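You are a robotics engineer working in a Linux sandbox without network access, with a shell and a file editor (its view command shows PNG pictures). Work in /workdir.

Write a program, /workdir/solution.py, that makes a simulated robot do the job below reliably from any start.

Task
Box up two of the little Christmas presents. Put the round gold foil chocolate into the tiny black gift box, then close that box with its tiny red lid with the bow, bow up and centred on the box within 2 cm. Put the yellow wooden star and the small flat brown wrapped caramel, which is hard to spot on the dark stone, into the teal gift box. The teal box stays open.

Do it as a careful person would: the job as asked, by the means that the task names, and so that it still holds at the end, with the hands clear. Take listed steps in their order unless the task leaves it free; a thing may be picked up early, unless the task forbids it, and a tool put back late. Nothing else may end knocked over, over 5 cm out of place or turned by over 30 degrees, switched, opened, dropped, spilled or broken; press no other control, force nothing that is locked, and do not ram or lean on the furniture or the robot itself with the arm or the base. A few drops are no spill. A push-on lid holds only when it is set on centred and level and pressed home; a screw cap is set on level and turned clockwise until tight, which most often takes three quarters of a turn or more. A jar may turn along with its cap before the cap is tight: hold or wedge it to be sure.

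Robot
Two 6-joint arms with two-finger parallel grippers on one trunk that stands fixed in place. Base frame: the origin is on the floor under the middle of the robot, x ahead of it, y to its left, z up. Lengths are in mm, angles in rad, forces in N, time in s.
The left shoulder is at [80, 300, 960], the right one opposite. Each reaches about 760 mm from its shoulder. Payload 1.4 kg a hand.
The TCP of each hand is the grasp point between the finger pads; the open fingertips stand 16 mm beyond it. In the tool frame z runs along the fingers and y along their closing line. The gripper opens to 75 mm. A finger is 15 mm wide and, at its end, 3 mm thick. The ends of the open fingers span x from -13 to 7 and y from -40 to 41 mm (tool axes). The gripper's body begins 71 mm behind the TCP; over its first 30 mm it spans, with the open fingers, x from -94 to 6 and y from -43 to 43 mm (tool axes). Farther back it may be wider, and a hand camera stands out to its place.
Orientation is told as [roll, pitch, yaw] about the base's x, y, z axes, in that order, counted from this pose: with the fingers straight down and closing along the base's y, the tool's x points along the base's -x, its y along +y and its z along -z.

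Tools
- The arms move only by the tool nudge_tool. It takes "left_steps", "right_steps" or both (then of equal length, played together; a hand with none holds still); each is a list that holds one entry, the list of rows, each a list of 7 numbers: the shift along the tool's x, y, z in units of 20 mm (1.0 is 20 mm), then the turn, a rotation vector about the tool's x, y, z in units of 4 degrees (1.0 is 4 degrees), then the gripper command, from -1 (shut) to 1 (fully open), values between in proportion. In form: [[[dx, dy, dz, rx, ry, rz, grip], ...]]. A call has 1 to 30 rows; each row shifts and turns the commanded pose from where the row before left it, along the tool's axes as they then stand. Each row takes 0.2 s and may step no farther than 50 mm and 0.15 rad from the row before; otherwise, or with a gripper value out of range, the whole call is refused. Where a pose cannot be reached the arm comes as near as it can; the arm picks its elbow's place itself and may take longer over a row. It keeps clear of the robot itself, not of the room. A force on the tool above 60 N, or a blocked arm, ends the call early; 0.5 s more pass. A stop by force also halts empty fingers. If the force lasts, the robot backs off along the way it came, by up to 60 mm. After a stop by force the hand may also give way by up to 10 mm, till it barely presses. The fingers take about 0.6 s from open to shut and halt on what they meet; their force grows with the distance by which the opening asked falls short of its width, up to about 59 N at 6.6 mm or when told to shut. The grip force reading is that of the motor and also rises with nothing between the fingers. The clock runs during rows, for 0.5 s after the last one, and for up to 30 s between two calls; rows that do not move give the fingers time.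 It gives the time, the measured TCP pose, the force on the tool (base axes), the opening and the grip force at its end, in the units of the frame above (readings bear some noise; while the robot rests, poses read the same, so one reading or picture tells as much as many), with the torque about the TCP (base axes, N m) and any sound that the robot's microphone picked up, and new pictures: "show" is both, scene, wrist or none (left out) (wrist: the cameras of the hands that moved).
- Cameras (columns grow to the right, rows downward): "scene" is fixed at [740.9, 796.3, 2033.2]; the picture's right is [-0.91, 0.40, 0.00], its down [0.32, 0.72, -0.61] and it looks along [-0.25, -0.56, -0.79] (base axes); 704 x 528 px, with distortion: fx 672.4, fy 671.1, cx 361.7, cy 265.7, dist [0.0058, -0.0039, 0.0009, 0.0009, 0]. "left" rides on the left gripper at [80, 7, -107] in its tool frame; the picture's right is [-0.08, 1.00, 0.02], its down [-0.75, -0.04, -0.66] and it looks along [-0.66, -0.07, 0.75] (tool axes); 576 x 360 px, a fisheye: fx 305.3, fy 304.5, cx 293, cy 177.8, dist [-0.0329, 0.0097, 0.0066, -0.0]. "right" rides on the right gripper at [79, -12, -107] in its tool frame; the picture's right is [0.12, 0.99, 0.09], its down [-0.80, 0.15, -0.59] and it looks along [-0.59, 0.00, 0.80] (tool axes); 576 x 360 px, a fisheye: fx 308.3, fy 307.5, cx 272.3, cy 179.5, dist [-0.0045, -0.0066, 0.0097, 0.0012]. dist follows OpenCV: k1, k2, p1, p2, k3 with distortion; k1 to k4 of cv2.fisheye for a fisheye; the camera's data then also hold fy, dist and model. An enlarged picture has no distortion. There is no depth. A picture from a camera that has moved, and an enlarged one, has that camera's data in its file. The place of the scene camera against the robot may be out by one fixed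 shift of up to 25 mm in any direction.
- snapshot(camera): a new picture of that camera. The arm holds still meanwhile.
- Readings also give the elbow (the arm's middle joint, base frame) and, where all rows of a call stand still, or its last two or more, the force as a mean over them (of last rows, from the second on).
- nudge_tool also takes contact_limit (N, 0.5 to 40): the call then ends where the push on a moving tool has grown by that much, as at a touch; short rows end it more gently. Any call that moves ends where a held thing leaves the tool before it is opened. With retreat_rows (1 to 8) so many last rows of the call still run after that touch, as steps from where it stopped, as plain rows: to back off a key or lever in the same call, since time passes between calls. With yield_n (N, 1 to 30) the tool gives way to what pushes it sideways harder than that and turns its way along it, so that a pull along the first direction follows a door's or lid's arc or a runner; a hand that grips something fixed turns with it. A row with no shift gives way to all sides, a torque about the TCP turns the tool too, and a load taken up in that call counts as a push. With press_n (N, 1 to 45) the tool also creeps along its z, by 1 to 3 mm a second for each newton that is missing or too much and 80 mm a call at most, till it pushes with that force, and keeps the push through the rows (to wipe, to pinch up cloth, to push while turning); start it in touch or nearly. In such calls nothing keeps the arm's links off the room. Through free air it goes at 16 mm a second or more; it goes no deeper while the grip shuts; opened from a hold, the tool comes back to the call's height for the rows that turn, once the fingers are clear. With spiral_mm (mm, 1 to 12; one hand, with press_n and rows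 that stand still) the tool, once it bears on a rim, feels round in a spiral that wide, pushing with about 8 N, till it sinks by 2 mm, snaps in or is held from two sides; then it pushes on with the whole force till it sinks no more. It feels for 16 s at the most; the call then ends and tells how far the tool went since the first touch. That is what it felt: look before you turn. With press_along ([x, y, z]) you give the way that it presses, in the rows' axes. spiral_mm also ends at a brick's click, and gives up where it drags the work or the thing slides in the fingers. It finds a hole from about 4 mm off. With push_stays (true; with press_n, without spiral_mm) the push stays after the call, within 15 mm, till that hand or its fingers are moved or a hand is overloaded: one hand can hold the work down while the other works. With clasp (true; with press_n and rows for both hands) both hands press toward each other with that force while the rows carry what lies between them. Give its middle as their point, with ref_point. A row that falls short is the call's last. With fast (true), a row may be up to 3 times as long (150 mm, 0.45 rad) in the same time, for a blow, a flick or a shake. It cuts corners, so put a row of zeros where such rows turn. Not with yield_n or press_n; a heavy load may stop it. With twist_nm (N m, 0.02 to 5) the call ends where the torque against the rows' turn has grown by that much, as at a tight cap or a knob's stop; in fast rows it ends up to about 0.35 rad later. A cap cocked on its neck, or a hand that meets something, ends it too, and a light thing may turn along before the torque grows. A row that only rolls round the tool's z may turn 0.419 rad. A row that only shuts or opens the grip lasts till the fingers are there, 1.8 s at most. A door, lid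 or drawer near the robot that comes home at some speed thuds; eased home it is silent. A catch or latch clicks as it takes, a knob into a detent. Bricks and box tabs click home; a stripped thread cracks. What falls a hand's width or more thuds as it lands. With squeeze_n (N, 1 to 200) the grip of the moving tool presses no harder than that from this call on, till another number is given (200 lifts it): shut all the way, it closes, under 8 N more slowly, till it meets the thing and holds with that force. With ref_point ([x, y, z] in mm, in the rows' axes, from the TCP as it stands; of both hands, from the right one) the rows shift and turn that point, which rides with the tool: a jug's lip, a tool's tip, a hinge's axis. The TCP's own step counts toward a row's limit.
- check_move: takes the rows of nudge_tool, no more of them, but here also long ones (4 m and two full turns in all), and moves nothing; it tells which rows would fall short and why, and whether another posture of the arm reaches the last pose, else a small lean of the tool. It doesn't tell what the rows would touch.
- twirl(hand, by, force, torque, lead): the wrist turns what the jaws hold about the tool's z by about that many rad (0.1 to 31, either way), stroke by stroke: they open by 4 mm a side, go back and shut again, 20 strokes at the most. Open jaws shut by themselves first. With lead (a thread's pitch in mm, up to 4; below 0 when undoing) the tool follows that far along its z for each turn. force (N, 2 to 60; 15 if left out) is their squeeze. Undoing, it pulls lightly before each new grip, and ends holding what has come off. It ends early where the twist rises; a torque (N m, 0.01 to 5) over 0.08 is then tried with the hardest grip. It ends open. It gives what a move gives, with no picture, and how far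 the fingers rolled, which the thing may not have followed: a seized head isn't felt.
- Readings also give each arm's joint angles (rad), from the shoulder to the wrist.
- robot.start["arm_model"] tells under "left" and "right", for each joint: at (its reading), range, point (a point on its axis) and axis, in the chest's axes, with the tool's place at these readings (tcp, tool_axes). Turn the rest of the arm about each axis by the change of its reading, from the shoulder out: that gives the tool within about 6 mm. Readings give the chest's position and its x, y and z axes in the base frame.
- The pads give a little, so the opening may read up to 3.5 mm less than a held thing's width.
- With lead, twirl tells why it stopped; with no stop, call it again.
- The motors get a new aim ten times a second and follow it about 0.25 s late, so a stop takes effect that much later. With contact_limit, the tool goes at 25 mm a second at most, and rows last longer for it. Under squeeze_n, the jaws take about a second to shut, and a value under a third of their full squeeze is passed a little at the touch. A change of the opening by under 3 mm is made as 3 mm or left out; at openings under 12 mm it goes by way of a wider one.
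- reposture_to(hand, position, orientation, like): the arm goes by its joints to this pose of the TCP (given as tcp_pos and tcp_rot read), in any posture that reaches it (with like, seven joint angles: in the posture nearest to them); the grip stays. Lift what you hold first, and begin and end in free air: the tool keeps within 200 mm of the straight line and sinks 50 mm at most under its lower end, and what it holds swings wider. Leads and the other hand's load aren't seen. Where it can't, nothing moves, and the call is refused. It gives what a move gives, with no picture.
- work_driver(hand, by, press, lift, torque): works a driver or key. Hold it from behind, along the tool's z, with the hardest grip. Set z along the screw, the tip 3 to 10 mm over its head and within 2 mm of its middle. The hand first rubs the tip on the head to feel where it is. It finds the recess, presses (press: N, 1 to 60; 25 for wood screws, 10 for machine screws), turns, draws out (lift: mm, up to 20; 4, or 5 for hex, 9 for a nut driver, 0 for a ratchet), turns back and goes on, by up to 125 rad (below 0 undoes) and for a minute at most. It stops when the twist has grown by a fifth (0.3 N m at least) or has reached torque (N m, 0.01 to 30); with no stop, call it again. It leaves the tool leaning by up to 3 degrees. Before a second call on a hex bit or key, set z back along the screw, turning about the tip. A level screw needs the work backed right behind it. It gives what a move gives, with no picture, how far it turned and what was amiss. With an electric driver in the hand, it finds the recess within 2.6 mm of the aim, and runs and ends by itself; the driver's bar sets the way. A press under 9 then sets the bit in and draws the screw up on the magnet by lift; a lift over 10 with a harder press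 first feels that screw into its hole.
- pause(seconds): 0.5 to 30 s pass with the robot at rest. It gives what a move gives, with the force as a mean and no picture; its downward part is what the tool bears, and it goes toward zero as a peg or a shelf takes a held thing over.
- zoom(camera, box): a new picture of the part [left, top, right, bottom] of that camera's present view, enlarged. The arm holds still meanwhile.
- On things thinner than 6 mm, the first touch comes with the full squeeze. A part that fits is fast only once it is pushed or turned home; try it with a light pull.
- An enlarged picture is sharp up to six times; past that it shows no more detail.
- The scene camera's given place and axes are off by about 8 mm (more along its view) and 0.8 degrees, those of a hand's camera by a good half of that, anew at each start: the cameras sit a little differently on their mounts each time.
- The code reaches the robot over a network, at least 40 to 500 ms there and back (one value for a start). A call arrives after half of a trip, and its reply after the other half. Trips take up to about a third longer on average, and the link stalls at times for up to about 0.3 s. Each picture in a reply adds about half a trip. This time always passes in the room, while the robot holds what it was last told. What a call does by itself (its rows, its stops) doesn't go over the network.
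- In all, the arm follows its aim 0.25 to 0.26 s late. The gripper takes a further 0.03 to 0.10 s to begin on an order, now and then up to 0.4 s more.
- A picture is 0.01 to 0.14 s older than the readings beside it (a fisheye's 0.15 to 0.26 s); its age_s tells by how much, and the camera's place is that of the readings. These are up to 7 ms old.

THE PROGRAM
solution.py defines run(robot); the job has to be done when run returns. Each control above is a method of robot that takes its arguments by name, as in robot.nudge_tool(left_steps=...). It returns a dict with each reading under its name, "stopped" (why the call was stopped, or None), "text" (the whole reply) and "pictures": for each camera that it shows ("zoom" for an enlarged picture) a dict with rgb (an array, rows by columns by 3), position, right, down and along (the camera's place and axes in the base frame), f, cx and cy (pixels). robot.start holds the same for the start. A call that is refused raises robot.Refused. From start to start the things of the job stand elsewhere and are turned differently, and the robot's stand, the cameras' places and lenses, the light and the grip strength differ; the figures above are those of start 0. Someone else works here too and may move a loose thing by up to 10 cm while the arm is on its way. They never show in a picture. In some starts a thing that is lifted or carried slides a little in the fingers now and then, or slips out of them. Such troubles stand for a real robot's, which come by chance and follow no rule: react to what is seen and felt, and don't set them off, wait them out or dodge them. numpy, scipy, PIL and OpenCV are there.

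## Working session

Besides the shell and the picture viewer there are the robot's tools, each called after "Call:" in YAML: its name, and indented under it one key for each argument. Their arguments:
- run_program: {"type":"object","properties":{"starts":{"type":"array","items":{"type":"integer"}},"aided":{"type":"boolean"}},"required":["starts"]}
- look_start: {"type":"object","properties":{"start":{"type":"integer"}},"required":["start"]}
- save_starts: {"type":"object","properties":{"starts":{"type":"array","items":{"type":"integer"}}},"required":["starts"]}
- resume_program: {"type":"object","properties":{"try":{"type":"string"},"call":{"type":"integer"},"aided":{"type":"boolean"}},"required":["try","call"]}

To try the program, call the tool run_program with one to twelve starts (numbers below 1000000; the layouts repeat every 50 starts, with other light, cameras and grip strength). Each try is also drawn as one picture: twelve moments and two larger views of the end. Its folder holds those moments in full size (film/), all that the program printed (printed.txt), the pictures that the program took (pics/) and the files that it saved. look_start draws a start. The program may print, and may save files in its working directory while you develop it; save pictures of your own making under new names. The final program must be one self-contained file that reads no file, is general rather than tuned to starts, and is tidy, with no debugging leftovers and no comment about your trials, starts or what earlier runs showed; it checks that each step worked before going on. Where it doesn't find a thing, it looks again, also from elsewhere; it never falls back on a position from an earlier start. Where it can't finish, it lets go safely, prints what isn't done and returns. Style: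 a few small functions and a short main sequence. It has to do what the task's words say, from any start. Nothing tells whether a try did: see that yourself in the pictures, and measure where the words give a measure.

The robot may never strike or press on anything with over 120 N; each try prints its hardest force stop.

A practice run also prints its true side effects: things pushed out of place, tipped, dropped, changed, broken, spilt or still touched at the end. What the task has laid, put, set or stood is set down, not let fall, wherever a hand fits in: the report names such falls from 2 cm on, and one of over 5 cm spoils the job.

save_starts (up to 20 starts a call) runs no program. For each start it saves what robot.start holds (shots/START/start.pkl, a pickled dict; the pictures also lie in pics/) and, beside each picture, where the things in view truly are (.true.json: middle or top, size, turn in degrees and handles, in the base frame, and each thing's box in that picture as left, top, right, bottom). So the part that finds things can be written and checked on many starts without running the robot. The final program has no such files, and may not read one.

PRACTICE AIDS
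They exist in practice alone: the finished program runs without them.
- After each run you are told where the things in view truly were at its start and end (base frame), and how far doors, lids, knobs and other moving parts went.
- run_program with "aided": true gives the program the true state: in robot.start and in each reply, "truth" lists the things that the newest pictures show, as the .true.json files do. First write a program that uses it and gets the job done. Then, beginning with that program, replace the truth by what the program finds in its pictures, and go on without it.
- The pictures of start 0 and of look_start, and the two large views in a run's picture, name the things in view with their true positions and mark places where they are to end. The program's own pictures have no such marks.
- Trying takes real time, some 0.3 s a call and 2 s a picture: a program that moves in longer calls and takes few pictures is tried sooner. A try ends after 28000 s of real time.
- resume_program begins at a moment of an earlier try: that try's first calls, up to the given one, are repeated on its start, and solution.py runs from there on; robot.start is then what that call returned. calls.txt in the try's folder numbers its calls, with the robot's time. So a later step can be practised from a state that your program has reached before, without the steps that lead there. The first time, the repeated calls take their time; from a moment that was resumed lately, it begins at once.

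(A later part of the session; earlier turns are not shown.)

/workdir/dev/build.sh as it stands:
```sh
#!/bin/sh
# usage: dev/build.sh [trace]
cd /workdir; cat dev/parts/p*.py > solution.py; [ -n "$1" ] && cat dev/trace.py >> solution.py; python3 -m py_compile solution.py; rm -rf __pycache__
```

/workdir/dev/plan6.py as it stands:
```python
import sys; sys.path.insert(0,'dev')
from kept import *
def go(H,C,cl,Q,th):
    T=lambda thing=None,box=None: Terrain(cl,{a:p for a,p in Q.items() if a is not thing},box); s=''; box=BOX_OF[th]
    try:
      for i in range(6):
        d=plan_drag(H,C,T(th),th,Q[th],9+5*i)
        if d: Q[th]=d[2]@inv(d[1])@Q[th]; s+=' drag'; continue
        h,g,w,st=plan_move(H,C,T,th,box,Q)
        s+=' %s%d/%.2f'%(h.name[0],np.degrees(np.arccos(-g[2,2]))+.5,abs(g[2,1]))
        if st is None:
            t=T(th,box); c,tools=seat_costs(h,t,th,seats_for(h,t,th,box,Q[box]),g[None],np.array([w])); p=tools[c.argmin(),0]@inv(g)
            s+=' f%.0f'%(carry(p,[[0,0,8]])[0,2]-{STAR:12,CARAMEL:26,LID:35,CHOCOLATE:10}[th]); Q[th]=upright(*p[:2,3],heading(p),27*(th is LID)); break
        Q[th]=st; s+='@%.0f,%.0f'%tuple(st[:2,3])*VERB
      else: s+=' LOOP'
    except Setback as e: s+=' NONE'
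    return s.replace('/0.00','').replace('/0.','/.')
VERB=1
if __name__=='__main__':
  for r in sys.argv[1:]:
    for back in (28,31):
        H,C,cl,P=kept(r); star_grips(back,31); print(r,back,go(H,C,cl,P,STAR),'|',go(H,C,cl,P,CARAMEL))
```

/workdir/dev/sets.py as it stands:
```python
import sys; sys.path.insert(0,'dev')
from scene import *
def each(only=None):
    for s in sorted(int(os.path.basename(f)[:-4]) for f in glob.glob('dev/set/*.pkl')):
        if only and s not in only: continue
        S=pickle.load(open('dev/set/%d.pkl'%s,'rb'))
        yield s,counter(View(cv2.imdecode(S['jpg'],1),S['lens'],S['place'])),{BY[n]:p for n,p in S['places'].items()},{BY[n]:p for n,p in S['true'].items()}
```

Call:
run_program:
  starts: [40,41,42,43,44,45,46,47,48,49]

```text
start 40: the program ran to its end; ended at 659 s after 398 calls; force stops 0; side effects: none; picture: runs/076_start40/film.png
truly, at the start (base frame, mm): foil chocolate middle [534.0, -227.0, 920.0], turned 39.0 degrees; small gift box middle [524.0, 259.0, 924.0], turned 147.0 degrees; lid with a bow middle [711.0, -235.0, 921.0], turned -9.0 degrees; wooden star middle [720.0, -397.0, 919.0], turned -35.0 degrees; gift box middle [569.0, 145.0, 942.0], turned 167.0 degrees; wrapped caramel middle [527.0, -39.0, 920.0], turned 8.0 degrees; front packing tape middle [786.0, -358.0, 996.0], turned -84.0 degrees; mug middle [729.0, 275.0, 960.0], turned -132.0 degrees; marker pen middle [823.0, -155.0, 920.0], turned -94.0 degrees; top kitchen chest drawer middle [766.0, -61.0, 779.0], slid to 0.0 (shut 0.0, open 585.0)
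truly, at the end (base frame, mm): foil chocolate middle [524.0, 261.0, 924.0], turned 144.0 degrees; small gift box middle [524.0, 259.0, 924.0], turned 147.0 degrees; lid with a bow middle [525.0, 260.0, 948.0], turned -31.0 degrees; wooden star middle [538.0, 80.0, 923.0], turned -89.0 degrees; gift box middle [538.0, 83.0, 942.0], turned 166.0 degrees; wrapped caramel middle [543.0, 86.0, 940.0], turned -38.0 degrees
truly, parts that move: top kitchen chest drawer slides from 0 (shut) to 585 (open) mm: 0 at the start, 0 to 0 on the way, 0 at the end; second kitchen chest drawer slides from 0 (shut) to 585 (open) mm: 0 at the start, 0 to 0 on the way, 0 at the end
Setback: the black box is nowhere to be seen
Setback: the caramel has left the fingers

start 41: the program ran to its end; ended at 375 s after 242 calls; force stops 0; side effects: none; picture: runs/076_start41/film.png
truly, at the start (base frame, mm): foil chocolate middle [502.0, -157.0, 912.0], turned 146.0 degrees; small gift box middle [494.0, -309.0, 917.0], turned 14.0 degrees; lid with a bow middle [449.0, -217.0, 913.0], turned -115.0 degrees; wooden star middle [493.0, 273.0, 912.0], turned -93.0 degrees; gift box middle [616.0, 55.0, 935.0], turned 113.0 degrees; wrapped caramel middle [519.0, 135.0, 913.0], turned -148.0 degrees; front packing tape middle [651.0, -377.0, 989.0], turned -92.0 degrees; box lid middle [484.0, -675.0, 925.0], turned -56.0 degrees; mug middle [727.0, 286.0, 953.0], turned -54.0 degrees; marker pen middle [716.0, -181.0, 912.0], turned -102.0 degrees; top kitchen chest drawer middle [672.0, -80.0, 771.0], slid to 0.0 (shut 0.0, open 585.0)
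truly, at the end (base frame, mm): foil chocolate middle [495.0, -310.0, 916.0], turned 148.0 degrees; small gift box middle [494.0, -309.0, 917.0], turned 14.0 degrees; lid with a bow middle [494.0, -307.0, 940.0], turned -162.0 degrees; wooden star middle [620.0, 52.0, 916.0], turned -156.0 degrees; gift box middle [616.0, 55.0, 935.0], turned 113.0 degrees; wrapped caramel middle [618.0, 55.0, 933.0], turned -96.0 degrees; box lid middle [484.0, -675.0, 925.0], turned -56.0 degrees
truly, parts that move: top kitchen chest drawer slides from 0 (shut) to 585 (open) mm: 0 at the start, 0 to 0 on the way, 0 at the end; second kitchen chest drawer slides from 0 (shut) to 585 (open) mm: 0 at the start, 0 to 0 on the way, 0 at the end
Setback: the chocolate is not where it was

start 42: the program ran to its end; ended at 321 s after 227 calls; force stops 0; side effects: none; picture: runs/076_start42/film.png
truly, at the start (base frame, mm): foil chocolate middle [478.0, -175.0, 920.0], turned 99.0 degrees; small gift box middle [557.0, -111.0, 925.0], turned -59.0 degrees; lid with a bow middle [570.0, -421.0, 921.0], turned 69.0 degrees; wooden star middle [571.0, 343.0, 919.0], turned 150.0 degrees; gift box middle [656.0, 142.0, 942.0], turned -143.0 degrees; wrapped caramel middle [495.0, -8.0, 921.0], turned -77.0 degrees; front packing tape middle [657.0, -320.0, 996.0], turned -90.0 degrees; box lid middle [486.0, -681.0, 932.0], turned -128.0 degrees; marker pen middle [716.0, -123.0, 920.0], turned -100.0 degrees
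truly, at the end (base frame, mm): foil chocolate middle [559.0, -112.0, 924.0], turned 120.0 degrees; small gift box middle [558.0, -111.0, 925.0], turned -59.0 degrees; lid with a bow middle [558.0, -111.0, 946.0], turned 121.0 degrees; wooden star middle [649.0, 142.0, 923.0], turned 146.0 degrees; gift box middle [656.0, 142.0, 942.0], turned -143.0 degrees; wrapped caramel middle [655.0, 141.0, 941.0], turned -84.0 degrees; box lid middle [486.0, -681.0, 932.0], turned -128.0 degrees
truly, parts that move: top kitchen chest drawer slides from 0 (shut) to 585 (open) mm: 0 at the start, 0 to 0 on the way, 0 at the end; second kitchen chest drawer slides from 0 (shut) to 585 (open) mm: 0 at the start, 0 to 0 on the way, 0 at the end

start 43: the program ran to its end; ended at 323 s after 233 calls; force stops 0; side effects: none; picture: runs/076_start43/film.png
truly, at the start (base frame, mm): foil chocolate middle [559.0, -90.0, 917.0], turned 128.0 degrees; small gift box middle [692.0, -118.0, 922.0], turned 63.0 degrees; lid with a bow middle [526.0, -292.0, 918.0], turned 134.0 degrees; wooden star middle [477.0, 392.0, 916.0], turned 79.0 degrees; gift box middle [525.0, 237.0, 939.0], turned 108.0 degrees; wrapped caramel middle [588.0, -32.0, 918.0], turned -122.0 degrees; front packing tape middle [759.0, -301.0, 993.0], turned -86.0 degrees; mug middle [711.0, 308.0, 957.0], turned -86.0 degrees; marker pen middle [803.0, -99.0, 917.0], turned -96.0 degrees
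truly, at the end (base frame, mm): foil chocolate middle [691.0, -117.0, 921.0], turned 111.0 degrees; small gift box middle [692.0, -118.0, 922.0], turned 64.0 degrees; lid with a bow middle [691.0, -118.0, 943.0], turned 64.0 degrees; wooden star middle [515.0, 239.0, 920.0], turned 71.0 degrees; gift box middle [525.0, 237.0, 939.0], turned 108.0 degrees; wrapped caramel middle [525.0, 239.0, 938.0], turned -100.0 degrees
truly, parts that move: top kitchen chest drawer slides from 0 (shut) to 585 (open) mm: 0 at the start, 0 to 0 on the way, 0 at the end; second kitchen chest drawer slides from 0 (shut) to 585 (open) mm: 0 at the start, 0 to 0 on the way, 0 at the end

start 44: the program ran to its end; ended at 423 s after 286 calls; force stops 0; side effects: none; picture: runs/076_start44/film.png
truly, at the start (base frame, mm): foil chocolate middle [585.0, -104.0, 923.0], turned -83.0 degrees; small gift box middle [653.0, -341.0, 927.0], turned 80.0 degrees; lid with a bow middle [512.0, 277.0, 924.0], turned -88.0 degrees; wooden star middle [590.0, -271.0, 922.0], turned -90.0 degrees; gift box middle [545.0, 42.0, 945.0], turned -147.0 degrees; wrapped caramel middle [497.0, -85.0, 923.0], turned 101.0 degrees; top kitchen chest drawer middle [741.0, -121.0, 782.0], slid to 0.0 (shut 0.0, open 585.0); front packing tape middle [764.0, -418.0, 999.0], turned -83.0 degrees; marker pen middle [799.0, -214.0, 923.0], turned -93.0 degrees
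truly, at the end (base frame, mm): foil chocolate middle [656.0, -344.0, 927.0], turned 176.0 degrees; small gift box middle [657.0, -341.0, 927.0], turned 78.0 degrees; lid with a bow middle [656.0, -342.0, 951.0], turned -103.0 degrees; wooden star middle [546.0, 44.0, 926.0], turned -12.0 degrees; gift box middle [545.0, 42.0, 945.0], turned -147.0 degrees; wrapped caramel middle [549.0, 42.0, 943.0], turned 95.0 degrees
truly, parts that move: top kitchen chest drawer slides from 0 (shut) to 585 (open) mm: 0 at the start, 0 to 0 on the way, 0 at the end; second kitchen chest drawer slides from 0 (shut) to 585 (open) mm: 0 at the start, 0 to 0 on the way, 0 at the end
Setback: the lid is not where it was

start 45: the program ran to its end; ended at 370 s after 236 calls; force stops 0; side effects: none; picture: runs/076_start45/film.png
truly, at the start (base frame, mm): foil chocolate middle [543.0, -170.0, 914.0], turned -172.0 degrees; small gift box middle [661.0, -415.0, 919.0], turned 1.0 degrees; lid with a bow middle [613.0, -151.0, 915.0], turned 163.0 degrees; wooden star middle [519.0, 382.0, 913.0], turned -173.0 degrees; gift box middle [733.0, 114.0, 936.0], turned 145.0 degrees; wrapped caramel middle [522.0, 230.0, 915.0], turned 35.0 degrees; mug middle [721.0, 344.0, 954.0], turned -64.0 degrees; front packing tape middle [751.0, -310.0, 990.0], turned -88.0 degrees; marker pen middle [803.0, -111.0, 914.0], turned -98.0 degrees
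truly, at the end (base frame, mm): foil chocolate middle [543.0, -170.0, 914.0], turned -172.0 degrees; small gift box middle [661.0, -415.0, 919.0], turned 1.0 degrees; lid with a bow middle [613.0, -151.0, 915.0], turned 163.0 degrees; wooden star middle [727.0, 102.0, 917.0], turned 139.0 degrees; gift box middle [733.0, 114.0, 936.0], turned 145.0 degrees; wrapped caramel middle [753.0, 140.0, 916.0], turned -155.0 degrees
truly, parts that move: top kitchen chest drawer slides from 0 (shut) to 585 (open) mm: 0 at the start, 0 to 0 on the way, 0 at the end; second kitchen chest drawer slides from 0 (shut) to 585 (open) mm: 0 at the start, 0 to 0 on the way, 0 at the end
Setback: no hand can bring the chocolate to the black box
Setback: no hand can bring the chocolate to the black box
Setback: no hand can bring the chocolate to the black box
Setback: no hand can bring the chocolate to the black box
Setback: no hand can bring the chocolate to the black box
Setback: no hand can bring the chocolate to the black box
Setback: no hand can bring the chocolate to the black box
Setback: no hand can bring the chocolate to the black box
Setback: no hand can bring the chocolate to the black box
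Not done: the chocolate is not in the black box.
Not done: the lid is not on the black box.

start 46: the program ran to its end; ended at 294 s after 253 calls; force stops 0; side effects: none; picture: runs/076_start46/film.png
truly, at the start (base frame, mm): foil chocolate middle [622.0, -39.0, 915.0], turned 137.0 degrees; small gift box middle [618.0, -317.0, 920.0], turned 124.0 degrees; lid with a bow middle [551.0, -26.0, 916.0], turned -91.0 degrees; wooden star middle [502.0, 422.0, 915.0], turned 157.0 degrees; gift box middle [577.0, 315.0, 938.0], turned -98.0 degrees; wrapped caramel middle [675.0, 166.0, 916.0], turned 97.0 degrees; box lid middle [632.0, -518.0, 928.0], turned -49.0 degrees; front packing tape middle [748.0, -208.0, 992.0], turned -87.0 degrees; mug middle [728.0, 378.0, 956.0], turned -153.0 degrees
truly, at the end (base frame, mm): foil chocolate middle [618.0, -319.0, 919.0], turned 162.0 degrees; small gift box middle [618.0, -317.0, 920.0], turned 125.0 degrees; lid with a bow middle [618.0, -317.0, 941.0], turned -55.0 degrees; wooden star middle [538.0, 234.0, 919.0], turned 75.0 degrees; gift box middle [543.0, 234.0, 938.0], turned -96.0 degrees; wrapped caramel middle [675.0, 166.0, 916.0], turned 97.0 degrees
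truly, parts that move: top kitchen chest drawer slides from 0 (shut) to 585 (open) mm: 0 at the start, 0 to 0 on the way, 0 at the end; second kitchen chest drawer slides from 0 (shut) to 585 (open) mm: 0 at the start, 0 to 0 on the way, 0 at the end
Setback: no hand can bring the caramel to the teal box
Setback: no hand can bring the caramel to the teal box
Setback: no hand can bring the caramel to the teal box
Setback: no hand can bring the caramel to the teal box
Setback: no hand can bring the caramel to the teal box
Setback: no hand can bring the caramel to the teal box
Setback: no hand can bring the caramel to the teal box
Setback: no hand can bring the caramel to the teal box
Setback: no hand can bring the caramel to the teal box
Not done: the caramel is not in the teal box.

start 47: the program ran to its end; ended at 441 s after 263 calls; force stops 0; side effects: none; picture: runs/076_start47/film.png
truly, at the start (base frame, mm): foil chocolate middle [526.0, -141.0, 920.0], turned 168.0 degrees; small gift box middle [480.0, -84.0, 925.0], turned 115.0 degrees; lid with a bow middle [524.0, 420.0, 921.0], turned -134.0 degrees; wooden star middle [423.0, -367.0, 920.0], turned -143.0 degrees; gift box middle [428.0, 272.0, 943.0], turned 137.0 degrees; wrapped caramel middle [533.0, 140.0, 921.0], turned -152.0 degrees; front packing tape middle [633.0, -254.0, 997.0], turned -88.0 degrees; box lid middle [516.0, -651.0, 933.0], turned -45.0 degrees; marker pen middle [682.0, -54.0, 920.0], turned -98.0 degrees
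truly, at the end (base frame, mm): foil chocolate middle [481.0, -82.0, 924.0], turned 140.0 degrees; small gift box middle [480.0, -84.0, 925.0], turned 115.0 degrees; lid with a bow middle [481.0, -84.0, 946.0], turned 115.0 degrees; wooden star middle [520.0, 289.0, 924.0], turned -56.0 degrees; gift box middle [509.0, 286.0, 943.0], turned 138.0 degrees; wrapped caramel middle [510.0, 289.0, 941.0], turned -72.0 degrees; box lid middle [516.0, -651.0, 933.0], turned -45.0 degrees
truly, parts that move: top kitchen chest drawer slides from 0 (shut) to 585 (open) mm: 0 at the start, 0 to 0 on the way, 0 at the end; second kitchen chest drawer slides from 0 (shut) to 585 (open) mm: 0 at the start, 0 to 0 on the way, 0 at the end

start 48: the program ran to its end; ended at 493 s after 290 calls; force stops 0; side effects: none; picture: runs/076_start48/film.png
truly, at the start (base frame, mm): foil chocolate middle [425.0, -107.0, 915.0], turned -166.0 degrees; small gift box middle [441.0, 319.0, 919.0], turned -78.0 degrees; lid with a bow middle [455.0, -304.0, 916.0], turned -171.0 degrees; wooden star middle [602.0, -298.0, 914.0], turned -68.0 degrees; gift box middle [474.0, 149.0, 937.0], turned 107.0 degrees; wrapped caramel middle [427.0, 2.0, 915.0], turned 25.0 degrees; front packing tape middle [657.0, -375.0, 991.0], turned -91.0 degrees; marker pen middle [720.0, -178.0, 915.0], turned -101.0 degrees; top kitchen chest drawer middle [676.0, -78.0, 774.0], slid to 0.0 (shut 0.0, open 585.0)
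truly, at the end (base frame, mm): foil chocolate middle [440.0, 320.0, 919.0], turned -95.0 degrees; small gift box middle [441.0, 319.0, 919.0], turned -78.0 degrees; lid with a bow middle [441.0, 320.0, 943.0], turned -77.0 degrees; wooden star middle [472.0, 159.0, 918.0], turned -27.0 degrees; gift box middle [474.0, 149.0, 937.0], turned 107.0 degrees; wrapped caramel middle [478.0, 148.0, 935.0], turned 82.0 degrees; box lid middle [539.0, -724.0, 927.0], turned -101.0 degrees
truly, parts that move: top kitchen chest drawer slides from 0 (shut) to 585 (open) mm: 0 at the start, 0 to 0 on the way, 0 at the end; second kitchen chest drawer slides from 0 (shut) to 585 (open) mm: 0 at the start, 0 to 0 on the way, 0 at the end

start 49: the program ran to its end; ended at 455 s after 276 calls; force stops 0; side effects: none; picture: runs/076_start49/film.png
truly, at the start (base frame, mm): foil chocolate middle [414.0, -108.0, 923.0], turned 157.0 degrees; small gift box middle [511.0, -62.0, 928.0], turned 73.0 degrees; lid with a bow middle [435.0, 163.0, 924.0], turned 107.0 degrees; wooden star middle [471.0, -385.0, 922.0], turned 97.0 degrees; gift box middle [610.0, 85.0, 945.0], turned -167.0 degrees; wrapped caramel middle [474.0, 51.0, 924.0], turned 94.0 degrees; front packing tape middle [654.0, -353.0, 999.0], turned -85.0 degrees; marker pen middle [697.0, -151.0, 923.0], turned -95.0 degrees; mug middle [605.0, 264.0, 963.0], turned -89.0 degrees; top kitchen chest drawer middle [642.0, -56.0, 782.0], slid to 0.0 (shut 0.0, open 585.0)
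truly, at the end (base frame, mm): foil chocolate middle [512.0, -62.0, 927.0], turned 78.0 degrees; small gift box middle [511.0, -62.0, 928.0], turned 73.0 degrees; lid with a bow middle [512.0, -62.0, 951.0], turned 72.0 degrees; wooden star middle [599.0, 84.0, 926.0], turned 141.0 degrees; gift box middle [610.0, 86.0, 945.0], turned -167.0 degrees; wrapped caramel middle [615.0, 80.0, 944.0], turned 75.0 degrees; box lid middle [524.0, -759.0, 935.0], turned -140.0 degrees
truly, parts that move: top kitchen chest drawer slides from 0 (shut) to 585 (open) mm: 0 at the start, 0 to 0 on the way, 0 at the end; second kitchen chest drawer slides from 0 (shut) to 585 (open) mm: 0 at the start, 0 to 0 on the way, 0 at the end
```

```bash
cd /workdir; ls runs/076_start45 runs/076_start45/pics | head -30; cat dev/keep.py; echo ------; cat dev/kept.py; echo -----; cat dev/plan7.py; echo ----; cat dev/trace.py
```

```text
runs/076_start45:
calls.txt
film
film.png
pics
printed.txt
solution.py

runs/076_start45/pics:
000_left.json
000_left.png
000_right.json
000_right.png
000_scene.json
000_scene.png
004_zoom.json
004_zoom.png
006_zoom.json
006_zoom.png
008_zoom.json
008_zoom.png
011_zoom.json
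011_zoom.png
013_zoom.json
013_zoom.png
017_zoom.json
017_zoom.png
020_zoom.json
020_zoom.png
022_zoom.json
# small copies of a run's planning state (logs over 40 MB do not survive a restart)
import sys; sys.path.insert(0,'dev')
from scene import *
from plan4 import hands_of
for f in sorted(glob.glob('runs/%s*/log.pkl'%sys.argv[1])):
    r=f.split('/')[1]; L=load(r); H=hands_of(L)
    for k,S in enumerate(L['scenes']):
        if 'lid' in S['places'] and S['places']['lid'][2,3]>10: break
    v,P=scene(L,k); C=counter(v)
    np.savez_compressed('dev/keep/%s.npz'%r,bare=C.bare,clutter=C.clutter(P),errors=[h.errors for h in H],**{s.name:p for s,p in P.items()})
------
import sys; sys.path.insert(0,'dev')
from scene import *
def kept(r):
    D=np.load('dev/keep/%s.npz'%r); H=[]
    for name,e in zip(('left','right'),D['errors']):
        h=Hand.__new__(Hand); h.name=name; h.side=1 if name=='left' else -1; h.base=pose((60,300*h.side,50)); h.errors=e; H.append(h)
    C=Counter.__new__(Counter); C.bare=D['bare']
    return H,C,D['clutter'],{BY[n]:D[n] for n in D if n in BY}
def star_grips(n,f): STAR.grips=[(-b*np.cos(y),-b*np.sin(y),y+fl,44) for y in np.arange(5)*.4*np.pi for fl,b in ((0,n),(np.pi,f))]
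if __name__=='__main__':
  for r in sys.argv[1:]:
    H,C,cl,P=kept(r); T=lambda thing=None,box=None: Terrain(cl,{a:p for a,p in P.items() if a is not thing},box)
    print(r,[np.r_[np.degrees(h.errors[:6]),h.errors[6:]] for h in H],P[TEAL_BOX][:2,3],P[STAR][:2,3])
    for back in (28,31):
        star_grips(back,31); g,w,a=grasps_of(STAR)
        take=[reach_costs(h,T(STAR),P[STAR][None],g,w)[0]+a for h in H]
        seat=[least_seat_costs(h,T(STAR,TEAL_BOX),STAR,TEAL_BOX,P[TEAL_BOX],g,w)+a for h in H]
        print(back,'take',[(round(t.min(),1),np.isfinite(t).sum()) for t in take],'seat',[(round(t.min(),1),np.isfinite(t).sum()) for t in seat])
-----
import sys; sys.path.insert(0,'dev')
import plan6
from plan6 import *
from sets import each
from truth import truth
from multiprocessing import Pool
plan6.VERB=0
def one(a):
    n,seed=a; rng=np.random.default_rng(1000*seed+n); (_,C,P,Tr),=each([n]); H=kept('070_start118')[0]; P={**Tr,**P}; cl=C.clutter(P)
    B=truth(n%50); off=np.median([P[s][:2,3]-B[k]['centre'][:2] for k,s in NAMES.items()],0)
    for h in H: h.errors=np.r_[rng.normal(0,np.radians([1,1.2,1.5,2.5,2.5,2.5])),off+rng.normal(0,5,2),rng.normal(0,8)]
    cv2.setNumThreads(1); Q=dict(P); out=[]
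    for th in BOX_OF:
        out.append(go(H,C,cl,Q,th))
        C.bare=C.bare|(cv2.circle(0*C.bare,np.int32(P[th][:2,3]-MAP_CORNER),int(th.radius+22),1,-1)&(np.arange(MAP_SIZE[0])+MAP_CORNER[0]>P[th][0,3]-15))
    return '%d.%d:'%a+' |'.join(out)
if __name__=='__main__':
    N=sorted(int(os.path.basename(f)[:-4]) for f in glob.glob('dev/set/*.pkl'))
    for s in Pool(2).imap(one,[(n,int(k)) for k in sys.argv[1:] for n in N]): print(s,flush=True)
----


# ======== dev tracing
import pickle, time as _time, traceback
np.set_printoptions(suppress=True, precision=1, linewidth=170)
CLOSE = False
LOG = {'looks': [], 'scenes': []}
_state = {'tag': '', 'truth': {}, 'n': 0, 'reply': None}
def _short(a):
    if isinstance(a, (Shape, Hand)): return a.name
    if isinstance(a, np.ndarray) and a.shape == (4, 4): return '[%.1f %.1f %.1f y%.0f t%.0f]' % (*a[:3, 3], np.degrees(heading(a)), np.degrees(np.arccos(min(1, abs(a[2, 2])))))
    if isinstance(a, (bool, np.bool_)) or a is None: return str(a)
    if isinstance(a, (float, int, np.floating)): return '%.3g' % a
    if isinstance(a, (tuple, list)): return '(' + ' '.join(_short(x) for x in a[:5]) + ')'
    return '.'
def _wrap(owner, name, before=False):
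    f = getattr(owner, name, None) if owner else globals().get(name)
    if f is None: return
    def g(*a, **k):
        if before: _state['tag'] = name; print('#%d' % _state['n'], name, ' '.join(map(_short, a)))
        r = f(*a, **k)
        if not before: print('   ', name, ' '.join(map(_short, a)), '->', _short(r))
        return r
    setattr(owner, name, g) if owner else globals().update({name: g})
for _n in 'drag pick stage seat release touch_down take_stock recover look_around set_aside'.split(): _wrap(Bench, _n, True)
for _n in 'best_seat'.split(): _wrap(Bench, _n)
_wrap(None, 'plan_move')
_search = search
def search(view, shape, *a, **k):
    r = _search(view, shape, *a, **k); print('    search', shape.name, _short(r[:2])); return r
_area = area_of
def area_of(c, *a):
    r = _area(c, *a); print('      area', c, r); return r
_cf = Bench.confirm; _show = showing
_un = unchanged
def unchanged(*a):
    r = _state['shown'] = _un(*a); return r
def _c(b, h, v, s):
    w = _show([v], s, b.places[s]); _state['shown'] = []
    try: _cf(b, h, v, s)
    finally: print('    confirm', s.name, _short(_state['shown']), 'wrist %.2f' % w)
Bench.confirm = _c
_lo = Bench.locate
def _loc(b, s):
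    r = _lo(b, s); print('located', [(e[0].name[0], len(e[3][1])) for e in r]); return r
Bench.locate = _loc
_wrap(None, 'oversize')
_in = Bench.inspect
def _i(b, h, g):
    old = h.hold; _in(b, h, g)
    if h.hold is not old: print('    SLID', h.load.name, h.hold[:3, 3] - old[:3, 3])
Bench.inspect = _i
_reg = Counter.track
def _r(s, v, *a, **k):
    r = _reg(s, v, *a, **k); _state['reg'] = (len(r[1]), step_between(v.place, r[0].place)[:3]) if r else None; return r
Counter.track = _r
_glance = Hand.glance
def _g(h):
    v = _glance(h)
    LOG['looks'].append(dict(tag=_state['tag'], n=_state['n'], hand=h.name, jpg=cv2.imencode('.png', v.rgb)[1], lens=v.lens, eye=v.place, gap=h.gap, joints=h.joints, place=h.place,
                             load=h.load and h.load.name, hold=h.hold.copy(), truth=dict(_state['truth'])))
    return v
Hand.glance = _g
_look = Bench.look
def _l(b, h, *a, **k):
    v = _look(b, h, *a, **k); LOG['looks'][-1].update(place=h.place, places={s.name: p for s, p in b.places.items()})
    if h.load and CLOSE:
        c = b.counter.close_up(h.place); LOG['looks'][-1]['close'] = dict(jpg=cv2.imencode('.png', c.rgb)[1], lens=c.lens, place=c.place)
    print('      look%d' % (len(LOG['looks']) - 1), _short(h.place), 'reg', *(_state['reg'] or ['NONE'])); return v
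Bench.look = _l
_grip = Hand.grip
def _gr(h, o, **k):
    _grip(h, o, **k); print('    grip %.1f -> gap %.1f force %.1f' % (o, h.gap, _state['reply'][h.name + '_grip_force']), _short(h.place))
Hand.grip = _gr
_me = mount_error; _ms = []
def mount_error(*a): _ms.append(_me(*a)); return _ms[-1]
_ff = Hand.find_fingers
def _f(h): _ff(h); print('mount', h.name, h.mount[:3, 3], 'off', norm(np.reshape(_ms[-15:], (5, 3, 3)).sum(1) - h.mount[:3, 3], axis=1))
Hand.find_fingers = _f
_ts = Bench.take_stock
def _t(b, *a, **k):
    try: return _ts(b, *a, **k)
    finally:
        v = b.counter.view; LOG['scenes'].append(dict(jpg=cv2.imencode('.png', v.rgb)[1], lens=v.lens, place=v.place, n=_state['n'], places={s.name: p for s, p in b.places.items()}, colours={s.name: c for s, c in b.colours.items()}))
        print('  stock', *[s.name + '*' * (s in b.packed) + _short(p) for s, p in b.places.items()])
Bench.take_stock = _t
_si = Setback.__init__
def _s(e, *a): _si(e, *a); print('SETBACK #%d' % _state['n'], *a); _state['backs'] = _state.get('backs', '') + '#%d %s; ' % (_state['n'], a[0][:60])
Setback.__init__ = _s
_at = Bench.attempt
def _a(b, step, *a):
    def f(*a):
        try: step(*a)
        except Setback: raise
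        except Exception as e: traceback.print_exc(); _state['errs'] = _state.get('errs', '') + 'ERR %r; ' % str(e)[:80]; raise
    return _at(b, f, *a)
Bench.attempt = _a
_print = print
def print(*a, **k):
    if a and isinstance(a[0], str) and a[0].startswith('Not done'): _state['errs'] = _state.get('errs', '') + a[0][:24] + '; '
    _print(*a, **k)
class _Spy:
    def __init__(s, r): s._r = r
    def __getattr__(s, n):
        f = getattr(s._r, n)
        if n in ('start', 'Refused'): return f
        def g(**k):
            r = f(**k); _state['n'] += 1
            if n == 'nudge_tool': _state['reply'] = r
            _state['truth'] = {t['name']: t for t in r.get('truth', [])}
            return r
        return g
_run = run
def run(robot):
    t0 = _time.time()
    try: _run(_Spy(robot))
    except Exception: traceback.print_exc(); print('CRASH')
    pickle.dump(LOG, open('log.pkl', 'wb')); print(' ' * 2560, _state.get('errs', ''), _state.get('backs', ''), 'real %.0f s cpu %.0f mb %d' % (_time.time() - t0, _time.process_time(), __import__('resource').getrusage(0).ru_maxrss >> 10))
```

View /workdir/runs/076_start45/film.png

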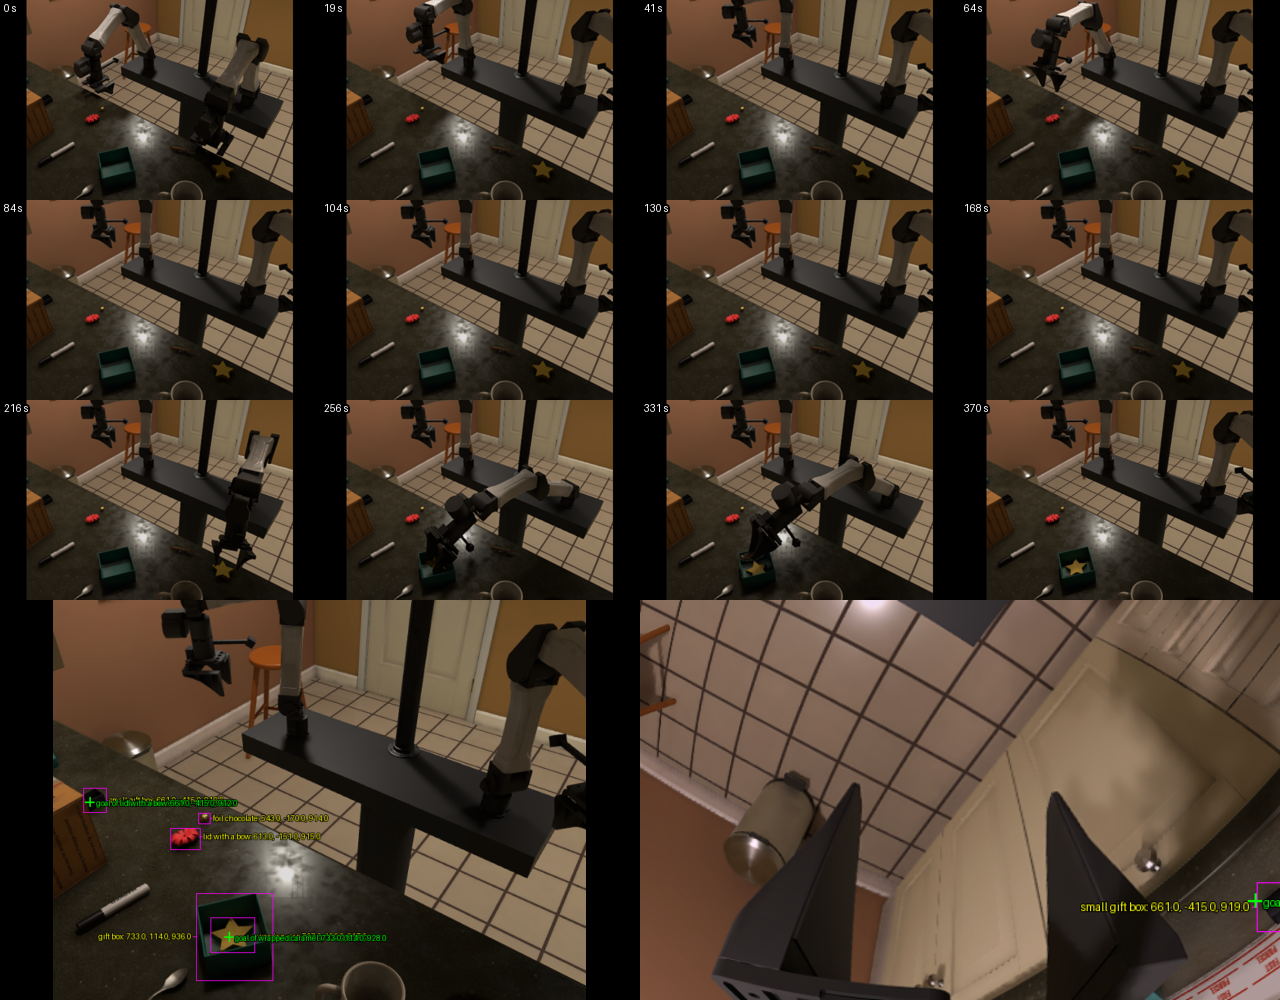

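View /workdir/runs/076_start46/film.png

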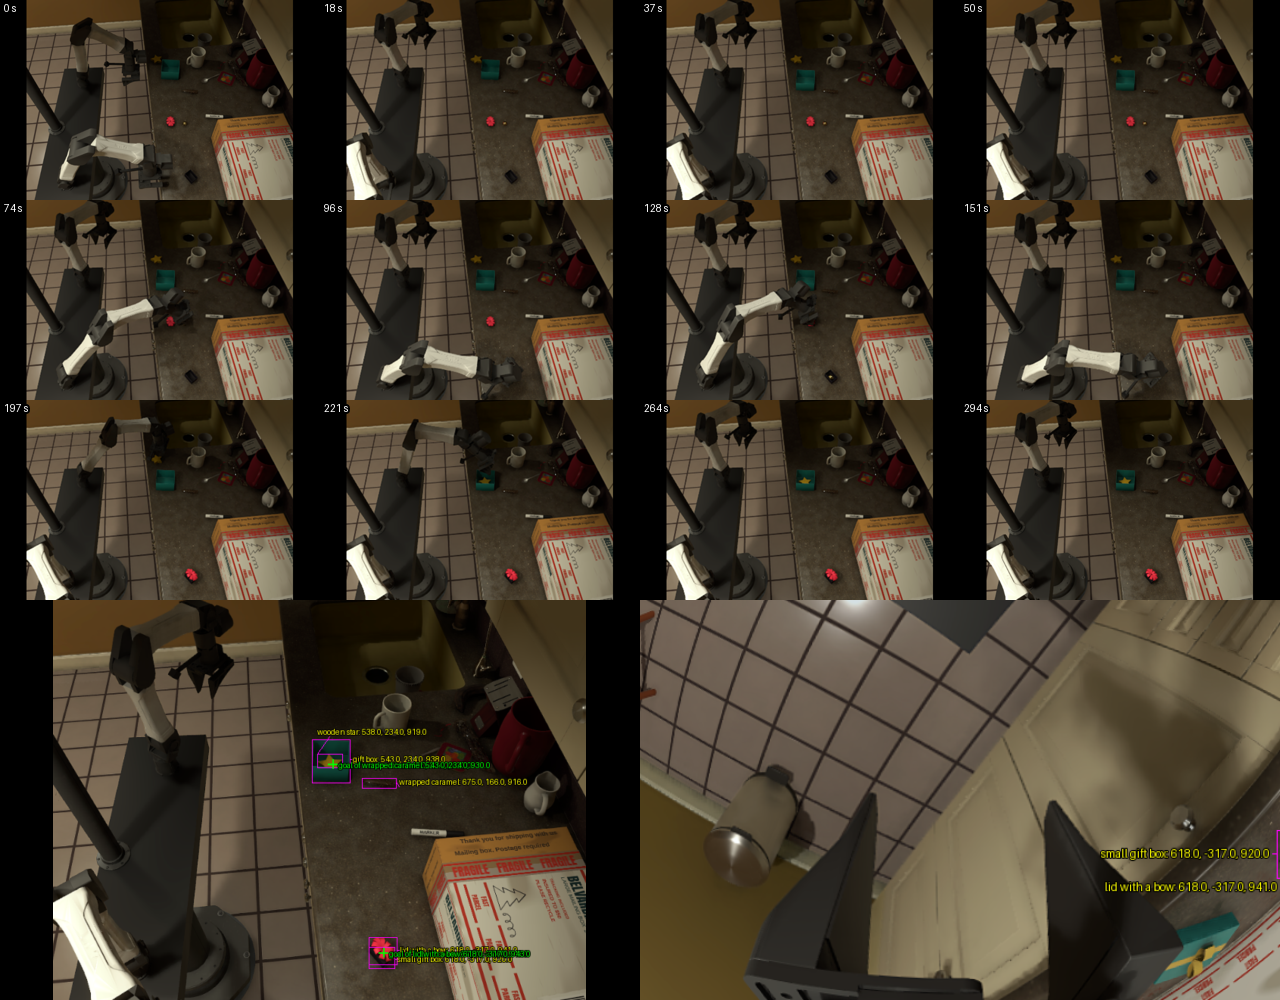

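```bash
cd /workdir && dev/build.sh t && cat dev/scene.py dev/log.sh; cat dev/plan6.py; cat dev/sets.py; ls dev
```

```text
import sys; sys.path.insert(0,'dev')
from cmp import *
def scene(L,k):
    S=L['scenes'][k]; return View(cv2.imdecode(S['jpg'],1),S['lens'],S['place']),{BY[n]:p for n,p in S['places'].items()}
def counter(v):
    C=Counter.__new__(Counter); C.matched=np.zeros((0,3)); C.adopt(v); return C
if __name__=='__main__':
  ims=[]
  for a in sys.argv[1:]:
    r,k=a.split(':'); v,P=scene(load(r),int(k)); C=counter(v); im=gam(v.from_above(MAP_CORNER,MAP_SIZE,1)); cl=C.clutter(P)
    im[cv2.morphologyEx(C.bare,cv2.MORPH_GRADIENT,disc(1))>0]=(0,255,0)
    for h,c in ((10,(255,0,0)),(50,(0,255,255)),(120,(0,0,255))): im[cv2.morphologyEx(np.uint8(cl>h),cv2.MORPH_GRADIENT,disc(1))>0]=c
    for s,p in P.items(): cv2.circle(im,(p[:2,3]-MAP_CORNER).astype(int),6,(255,0,255),-1)
    ims.append(cv2.resize(np.rot90(im,-1),None,fx=.6,fy=.6,interpolation=cv2.INTER_AREA))
  mont(ims,2,'view/a.png')
#!/bin/sh
# usage: dev/log.sh RUN from to   (call numbers)
cut -c1-200 /workdir/runs/$1/printed.txt | grep -v "^ *$" | grep -v "area \|    search\|^Setback\|best_seat" | sed -e 's/ 0.0 y/ y/g; s/ t0\]/]/g' | awk -v a=$2 -v b=$3 '/^#[0-9]+ /{n=substr($1,2)+0} n>=a && n<=b'
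import sys; sys.path.insert(0,'dev')
from kept import *
def go(H,C,cl,Q,th):
    T=lambda thing=None,box=None: Terrain(cl,{a:p for a,p in Q.items() if a is not thing},box); s=''; box=BOX_OF[th]
    try:
      for i in range(6):
        d=plan_drag(H,C,T(th),th,Q[th],9+5*i)
        if d: Q[th]=d[2]@inv(d[1])@Q[th]; s+=' drag'; continue
        h,g,w,st=plan_move(H,C,T,th,box,Q)
        s+=' %s%d/%.2f'%(h.name[0],np.degrees(np.arccos(-g[2,2]))+.5,abs(g[2,1]))
        if st is None:
            t=T(th,box); c,tools=seat_costs(h,t,th,seats_for(h,t,th,box,Q[box]),g[None],np.array([w])); p=tools[c.argmin(),0]@inv(g)
            s+=' f%.0f'%(carry(p,[[0,0,8]])[0,2]-{STAR:12,CARAMEL:26,LID:35,CHOCOLATE:10}[th]); Q[th]=upright(*p[:2,3],heading(p),27*(th is LID)); break
        Q[th]=st; s+='@%.0f,%.0f'%tuple(st[:2,3])*VERB
      else: s+=' LOOP'
    except Setback as e: s+=' NONE'
    return s.replace('/0.00','').replace('/0.','/.')
VERB=1
if __name__=='__main__':
  for r in sys.argv[1:]:
    for back in (28,31):
        H,C,cl,P=kept(r); star_grips(back,31); print(r,back,go(H,C,cl,P,STAR),'|',go(H,C,cl,P,CARAMEL))
import sys; sys.path.insert(0,'dev')
from scene import *
def each(only=None):
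    for s in sorted(int(os.path.basename(f)[:-4]) for f in glob.glob('dev/set/*.pkl')):
        if only and s not in only: continue
        S=pickle.load(open('dev/set/%d.pkl'%s,'rb'))
        yield s,counter(View(cv2.imdecode(S['jpg'],1),S['lens'],S['place'])),{BY[n]:p for n,p in S['places'].items()},{BY[n]:p for n,p in S['true'].items()}
around.py
around2.py
around3.py
base.py
box.py
build.sh
cal1.py
car1.py
car2.py
car3.py
cmp.py
collect1.py
conf1.py
ed.py
far.py
feat1.py
find1.py
find2.py
find3.py
find4.py
fing.pkl
fing1.py
fing2.py
fing3.py
fing4.py
fric.py
gaps.py
h208.py
hres.py
inhand.py
inside.py
keep
keep.py
kept.py
lib.py
lid1.py
lid2.py
lid3.py
lid4.py
lids.py
log.sh
looks.py
maps.py
mem.py
mkset.py
mont.py
moves.py
near.py
parts
parts_v036
parts_v046
parts_v054
parts_v059
parts_v063
parts_v064
parts_v065
parts_v069
parts_v071
parts_v073
parts_v074
parts_v1
parts_v2
pics.py
plan1.py
plan1b.py
plan2.py
plan4.py
plan5.py
plan6.py
plan7.py
plan7.txt
raw.py
reg1.py
reg2.py
rep.py
sc1.py
sc2.py
scene.py
seed1.py
set
sets.py
slips.py
slips2.py
solution_tidy.py
star2.py
stars.py
stone1.py
t_ctl.py
t_ctl2.py
t_lid.py
t_shape.py
t_star.py
tab.py
teal.py
teal1.py
teal2.py
top1.py
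trace.py
truth.py
wall.py
```

Call:
run_program:
  starts: [45,46,40]

```text
start 45: the program ran to its end; ended at 477 s after 293 calls; force stops 0; side effects: none; picture: runs/077_start45/film.png
truly, at the start (base frame, mm): foil chocolate middle [543.0, -170.0, 914.0], turned -172.0 degrees; small gift box middle [661.0, -415.0, 919.0], turned 1.0 degrees; lid with a bow middle [613.0, -151.0, 915.0], turned 163.0 degrees; wooden star middle [519.0, 382.0, 913.0], turned -173.0 degrees; gift box middle [733.0, 114.0, 936.0], turned 145.0 degrees; wrapped caramel middle [522.0, 230.0, 915.0], turned 35.0 degrees; mug middle [721.0, 344.0, 954.0], turned -64.0 degrees; front packing tape middle [751.0, -310.0, 990.0], turned -88.0 degrees; marker pen middle [803.0, -111.0, 914.0], turned -98.0 degrees
truly, at the end (base frame, mm): foil chocolate middle [657.0, -414.0, 918.0], turned 174.0 degrees; small gift box middle [661.0, -415.0, 919.0], turned 0.0 degrees; lid with a bow middle [613.0, -151.0, 915.0], turned 163.0 degrees; wooden star middle [736.0, 106.0, 917.0], turned 148.0 degrees; gift box middle [733.0, 114.0, 936.0], turned 145.0 degrees; wrapped caramel middle [751.0, 138.0, 936.0], turned -133.0 degrees
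truly, parts that move: top kitchen chest drawer slides from 0 (shut) to 585 (open) mm: 0 at the start, 0 to 0 on the way, 0 at the end; second kitchen chest drawer slides from 0 (shut) to 585 (open) mm: 0 at the start, 0 to 0 on the way, 0 at the end; glass cupboard light button slides from 0 (shut) to 2 (open) mm: -0 at the start, -0 to -0 on the way, -0 at the end
                                                                                                                                                                                                                                                                                                                                                                                                                                                                                                                                                                                                                                                                                                                                                                                                                                                                                                                                                                                                                                                                                                                                                                                                                                                                                                                                                                                                                                                                                                                                                                                                                                                                                                                                                                                                                                                                                                                                                                                                                                               Not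 done: the lid is not;  #100 no hand can bring the lid to the black box; #110 no hand can bring the lid to the black box; #120 no hand can bring the lid to the black box; #130 no hand can bring the lid to the black box; #140 no hand can bring the lid to the black box; #150 no hand can bring the lid to the black box; #160 no hand can bring the lid to the black box; #170 no hand can bring the lid to the black box; #180 no hand can bring the lid to the black box; #236 the caramel is not where it was;  real 559 s cpu 112 mb 306

start 46: the program ran to its end; ended at 279 s after 213 calls; force stops 0; side effects: none; picture: runs/077_start46/film.png
truly, at the start (base frame, mm): foil chocolate middle [622.0, -39.0, 915.0], turned 137.0 degrees; small gift box middle [618.0, -317.0, 920.0], turned 124.0 degrees; lid with a bow middle [551.0, -26.0, 916.0], turned -91.0 degrees; wooden star middle [502.0, 422.0, 915.0], turned 157.0 degrees; gift box middle [577.0, 315.0, 938.0], turned -98.0 degrees; wrapped caramel middle [675.0, 166.0, 916.0], turned 97.0 degrees; box lid middle [632.0, -518.0, 928.0], turned -49.0 degrees; front packing tape middle [748.0, -208.0, 992.0], turned -87.0 degrees; mug middle [728.0, 378.0, 956.0], turned -153.0 degrees
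truly, at the end (base frame, mm): foil chocolate middle [621.0, -317.0, 919.0], turned 152.0 degrees; small gift box middle [619.0, -316.0, 920.0], turned 124.0 degrees; lid with a bow middle [618.0, -317.0, 941.0], turned -56.0 degrees; wooden star middle [572.0, 316.0, 919.0], turned 87.0 degrees; gift box middle [577.0, 315.0, 938.0], turned -98.0 degrees; wrapped caramel middle [576.0, 315.0, 936.0], turned 49.0 degrees
truly, parts that move: top kitchen chest drawer slides from 0 (shut) to 585 (open) mm: 0 at the start, 0 to 0 on the way, 0 at the end; second kitchen chest drawer slides from 0 (shut) to 585 (open) mm: 0 at the start, 0 to 0 on the way, 0 at the end
                                                                                                                                                                                                                                                                                                                                                                                                                                                                                                                                                                                                                                                                                                                                                                                                                                                                                                                                                                                                                                                                                                                                                                                                                                                                                                                                                                                                                                                                                                                                                                                                                                                                                                                                                                                      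                                                                                                                                                                                                                                                                                                                                                                                                                                                                                                                                                                                                                                                                                                                                                                                     real 334 s cpu 54 mb 291

start 40: the program ran to its end; ended at 550 s after 337 calls; force stops 0; side effects: none; picture: runs/077_start40/film.png
truly, at the start (base frame, mm): foil chocolate middle [534.0, -227.0, 920.0], turned 39.0 degrees; small gift box middle [524.0, 259.0, 924.0], turned 147.0 degrees; lid with a bow middle [711.0, -235.0, 921.0], turned -9.0 degrees; wooden star middle [720.0, -397.0, 919.0], turned -35.0 degrees; gift box middle [569.0, 145.0, 942.0], turned 167.0 degrees; wrapped caramel middle [527.0, -39.0, 920.0], turned 8.0 degrees; front packing tape middle [786.0, -358.0, 996.0], turned -84.0 degrees; mug middle [729.0, 275.0, 960.0], turned -132.0 degrees; marker pen middle [823.0, -155.0, 920.0], turned -94.0 degrees; top kitchen chest drawer middle [766.0, -61.0, 779.0], slid to 0.0 (shut 0.0, open 585.0)
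truly, at the end (base frame, mm): foil chocolate middle [522.0, 260.0, 924.0], turned -179.0 degrees; small gift box middle [524.0, 259.0, 924.0], turned 147.0 degrees; lid with a bow middle [526.0, 258.0, 945.0], turned -33.0 degrees; wooden star middle [569.0, 150.0, 923.0], turned -13.0 degrees; gift box middle [568.0, 145.0, 942.0], turned 167.0 degrees; wrapped caramel middle [573.0, 143.0, 940.0], turned -46.0 degrees
truly, parts that move: top kitchen chest drawer slides from 0 (shut) to 585 (open) mm: 0 at the start, 0 to 0 on the way, 0 at the end; second kitchen chest drawer slides from 0 (shut) to 585 (open) mm: 0 at the start, 0 to 0 on the way, 0 at the end
                                                                                                                                                                                                                                                                                                                                                                                                                                                                                                                                                                                                                                                                                                                                                                                                                                                                                                                                                                                                                                                                                                                                                                                                                                                                                                                                                                                                                                                                                                                                                                                                                                                                                                                                                                                      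                                                                                                                                                                                                                                                                                                                                                                                                                                                                                                                                                                                                                                                                                                                                                                                    real 644 s cpu 113 mb 291
```

```bash
cd /workdir; python3 dev/keep.py 077; dev/log.sh 077_start45 0 112 | head -70; python3 dev/scene.py 077_start45:0 077_start45:1 077_start46:0 077_start40:0
```

```text
mount left [0.1 4.5 5.8] off [0.9 0.1 0.2 0.1 0.3]
mount right [-2.8 -3.7 10. ] off [0.2 0.6 0.4 0.6 0.3]
located [('l', 86), ('l', 102), ('l', 89), ('r', 139), ('r', 122), ('r', 70)]
located [('l', 84), ('l', 104), ('l', 88), ('r', 136), ('r', 124), ('r', 71)]
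located [('l', 83), ('l', 104), ('l', 88), ('r', 135), ('r', 124), ('r', 71)]
    oversize ((left . [505.1 397.8 126.2 y-167 t31]) (left . [529.0 223.2 125.3 y172 t35]) (left . [514.3 51.3 125.7 y121 t44]) (right . [509.0 -380.8 124.7 y166 t30]) (right . [531.1 -209.9 122.0 y-1
#46 take_stock .
  stock teal box[710.1 120.6 y55] star[492.3 393.9 y61] lid[589.2 -146.7 y164] black box[633.3 -404.2 y76] chocolate[518.5 -165.1 y5] caramel[500.3 241.3 y101 t0
    plan_move (left right) . . chocolate black box . -> (right [-6.7 0.0 19.3 y180 t41] 23 None)
#56 pick . right chocolate [-6.7 0.0 19.3 y180 t41] 23
      look16 [514.9 -168.8 78.4 y-177 t47] reg 93 [3.1 1.4 0.6]
    confirm chocolate () wrist 0.73
      look17 [514.4 -162.6 59.3 y-177 t46] reg 101 [ 0.1  0.  -0.2]
      look18 [514.0 -162.8 48.2 y-176 t44] reg 99 [-0.2  1.1  0. ]
      look19 [512.3 -163.5 43.5 y-176 t44] reg 102 [-0.1  1.   0.2]
      look20 [511.3 -165.2 40.2 y-176 t43] reg 103 [-0.2 -0.   0.1]
    confirm chocolate () wrist 0.74
#67 touch_down . right [511.9 -165.9 19.3 y-175 t41]
      look21 [510.6 -167.1 18.0 y-176 t41] reg 64 [ 0.3 -0.8 -0.1]
    grip 0.0 -> gap 22.3 force 11.4 [512.3 -167.2 18.4 y-176 t41]
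      look22 [514.0 -166.3 52.1 y-176 t45] reg 116 [-0.3  0.  -0.7]
#74 seat . right black box
      look23 [627.5 -400.3 91.3 y166 t47] reg 15 [ 3.4  0.  -1. ]
    confirm black box 0.782 wrist 0.26
      look24 [626.9 -401.0 68.9 y166 t44] reg 37 [0.1 0.2 0.1]
      look25 [624.7 -406.3 55.6 y167 t43] reg 39 [ 0.2  0.2 -0.2]
    confirm black box () wrist 0.42
#81 touch_down . right [623.9 -405.1 33.5 y170 t41]
#85 release . right 5 51.5
    grip 28.0 -> gap 28.2 force 0.1 [621.9 -404.6 39.0 y170 t41]
#90 take_stock .
  stock teal box[710.1 120.7 y55] star[492.3 393.9 y61] lid[589.2 -146.9 y164] black box[769.3 134.0 y57] chocolate*[769.3 134.0 y57] caramel[501.6 240.4 y102 t0
SETBACK #100 no hand can bring the lid to the black box
#100 recover .
#100 take_stock .
  stock teal box[710.1 120.6 y56] star[492.2 393.9 y62] lid[589.3 -146.7 y165] black box[769.4 133.6 y57] chocolate*[769.3 134.0 y57] caramel[500.7 241.4 y100 t0
SETBACK #110 no hand can bring the lid to the black box
#110 recover .
#110 take_stock .
  stock teal box[710.0 120.6 y55] star[492.2 393.9 y61] lid[589.0 -146.7 y167] black box[769.4 133.9 y57] chocolate*[769.3 134.0 y57] caramel[498.7 240.8 y105 t0
SETBACK #120 no hand can bring the lid to the black box
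```

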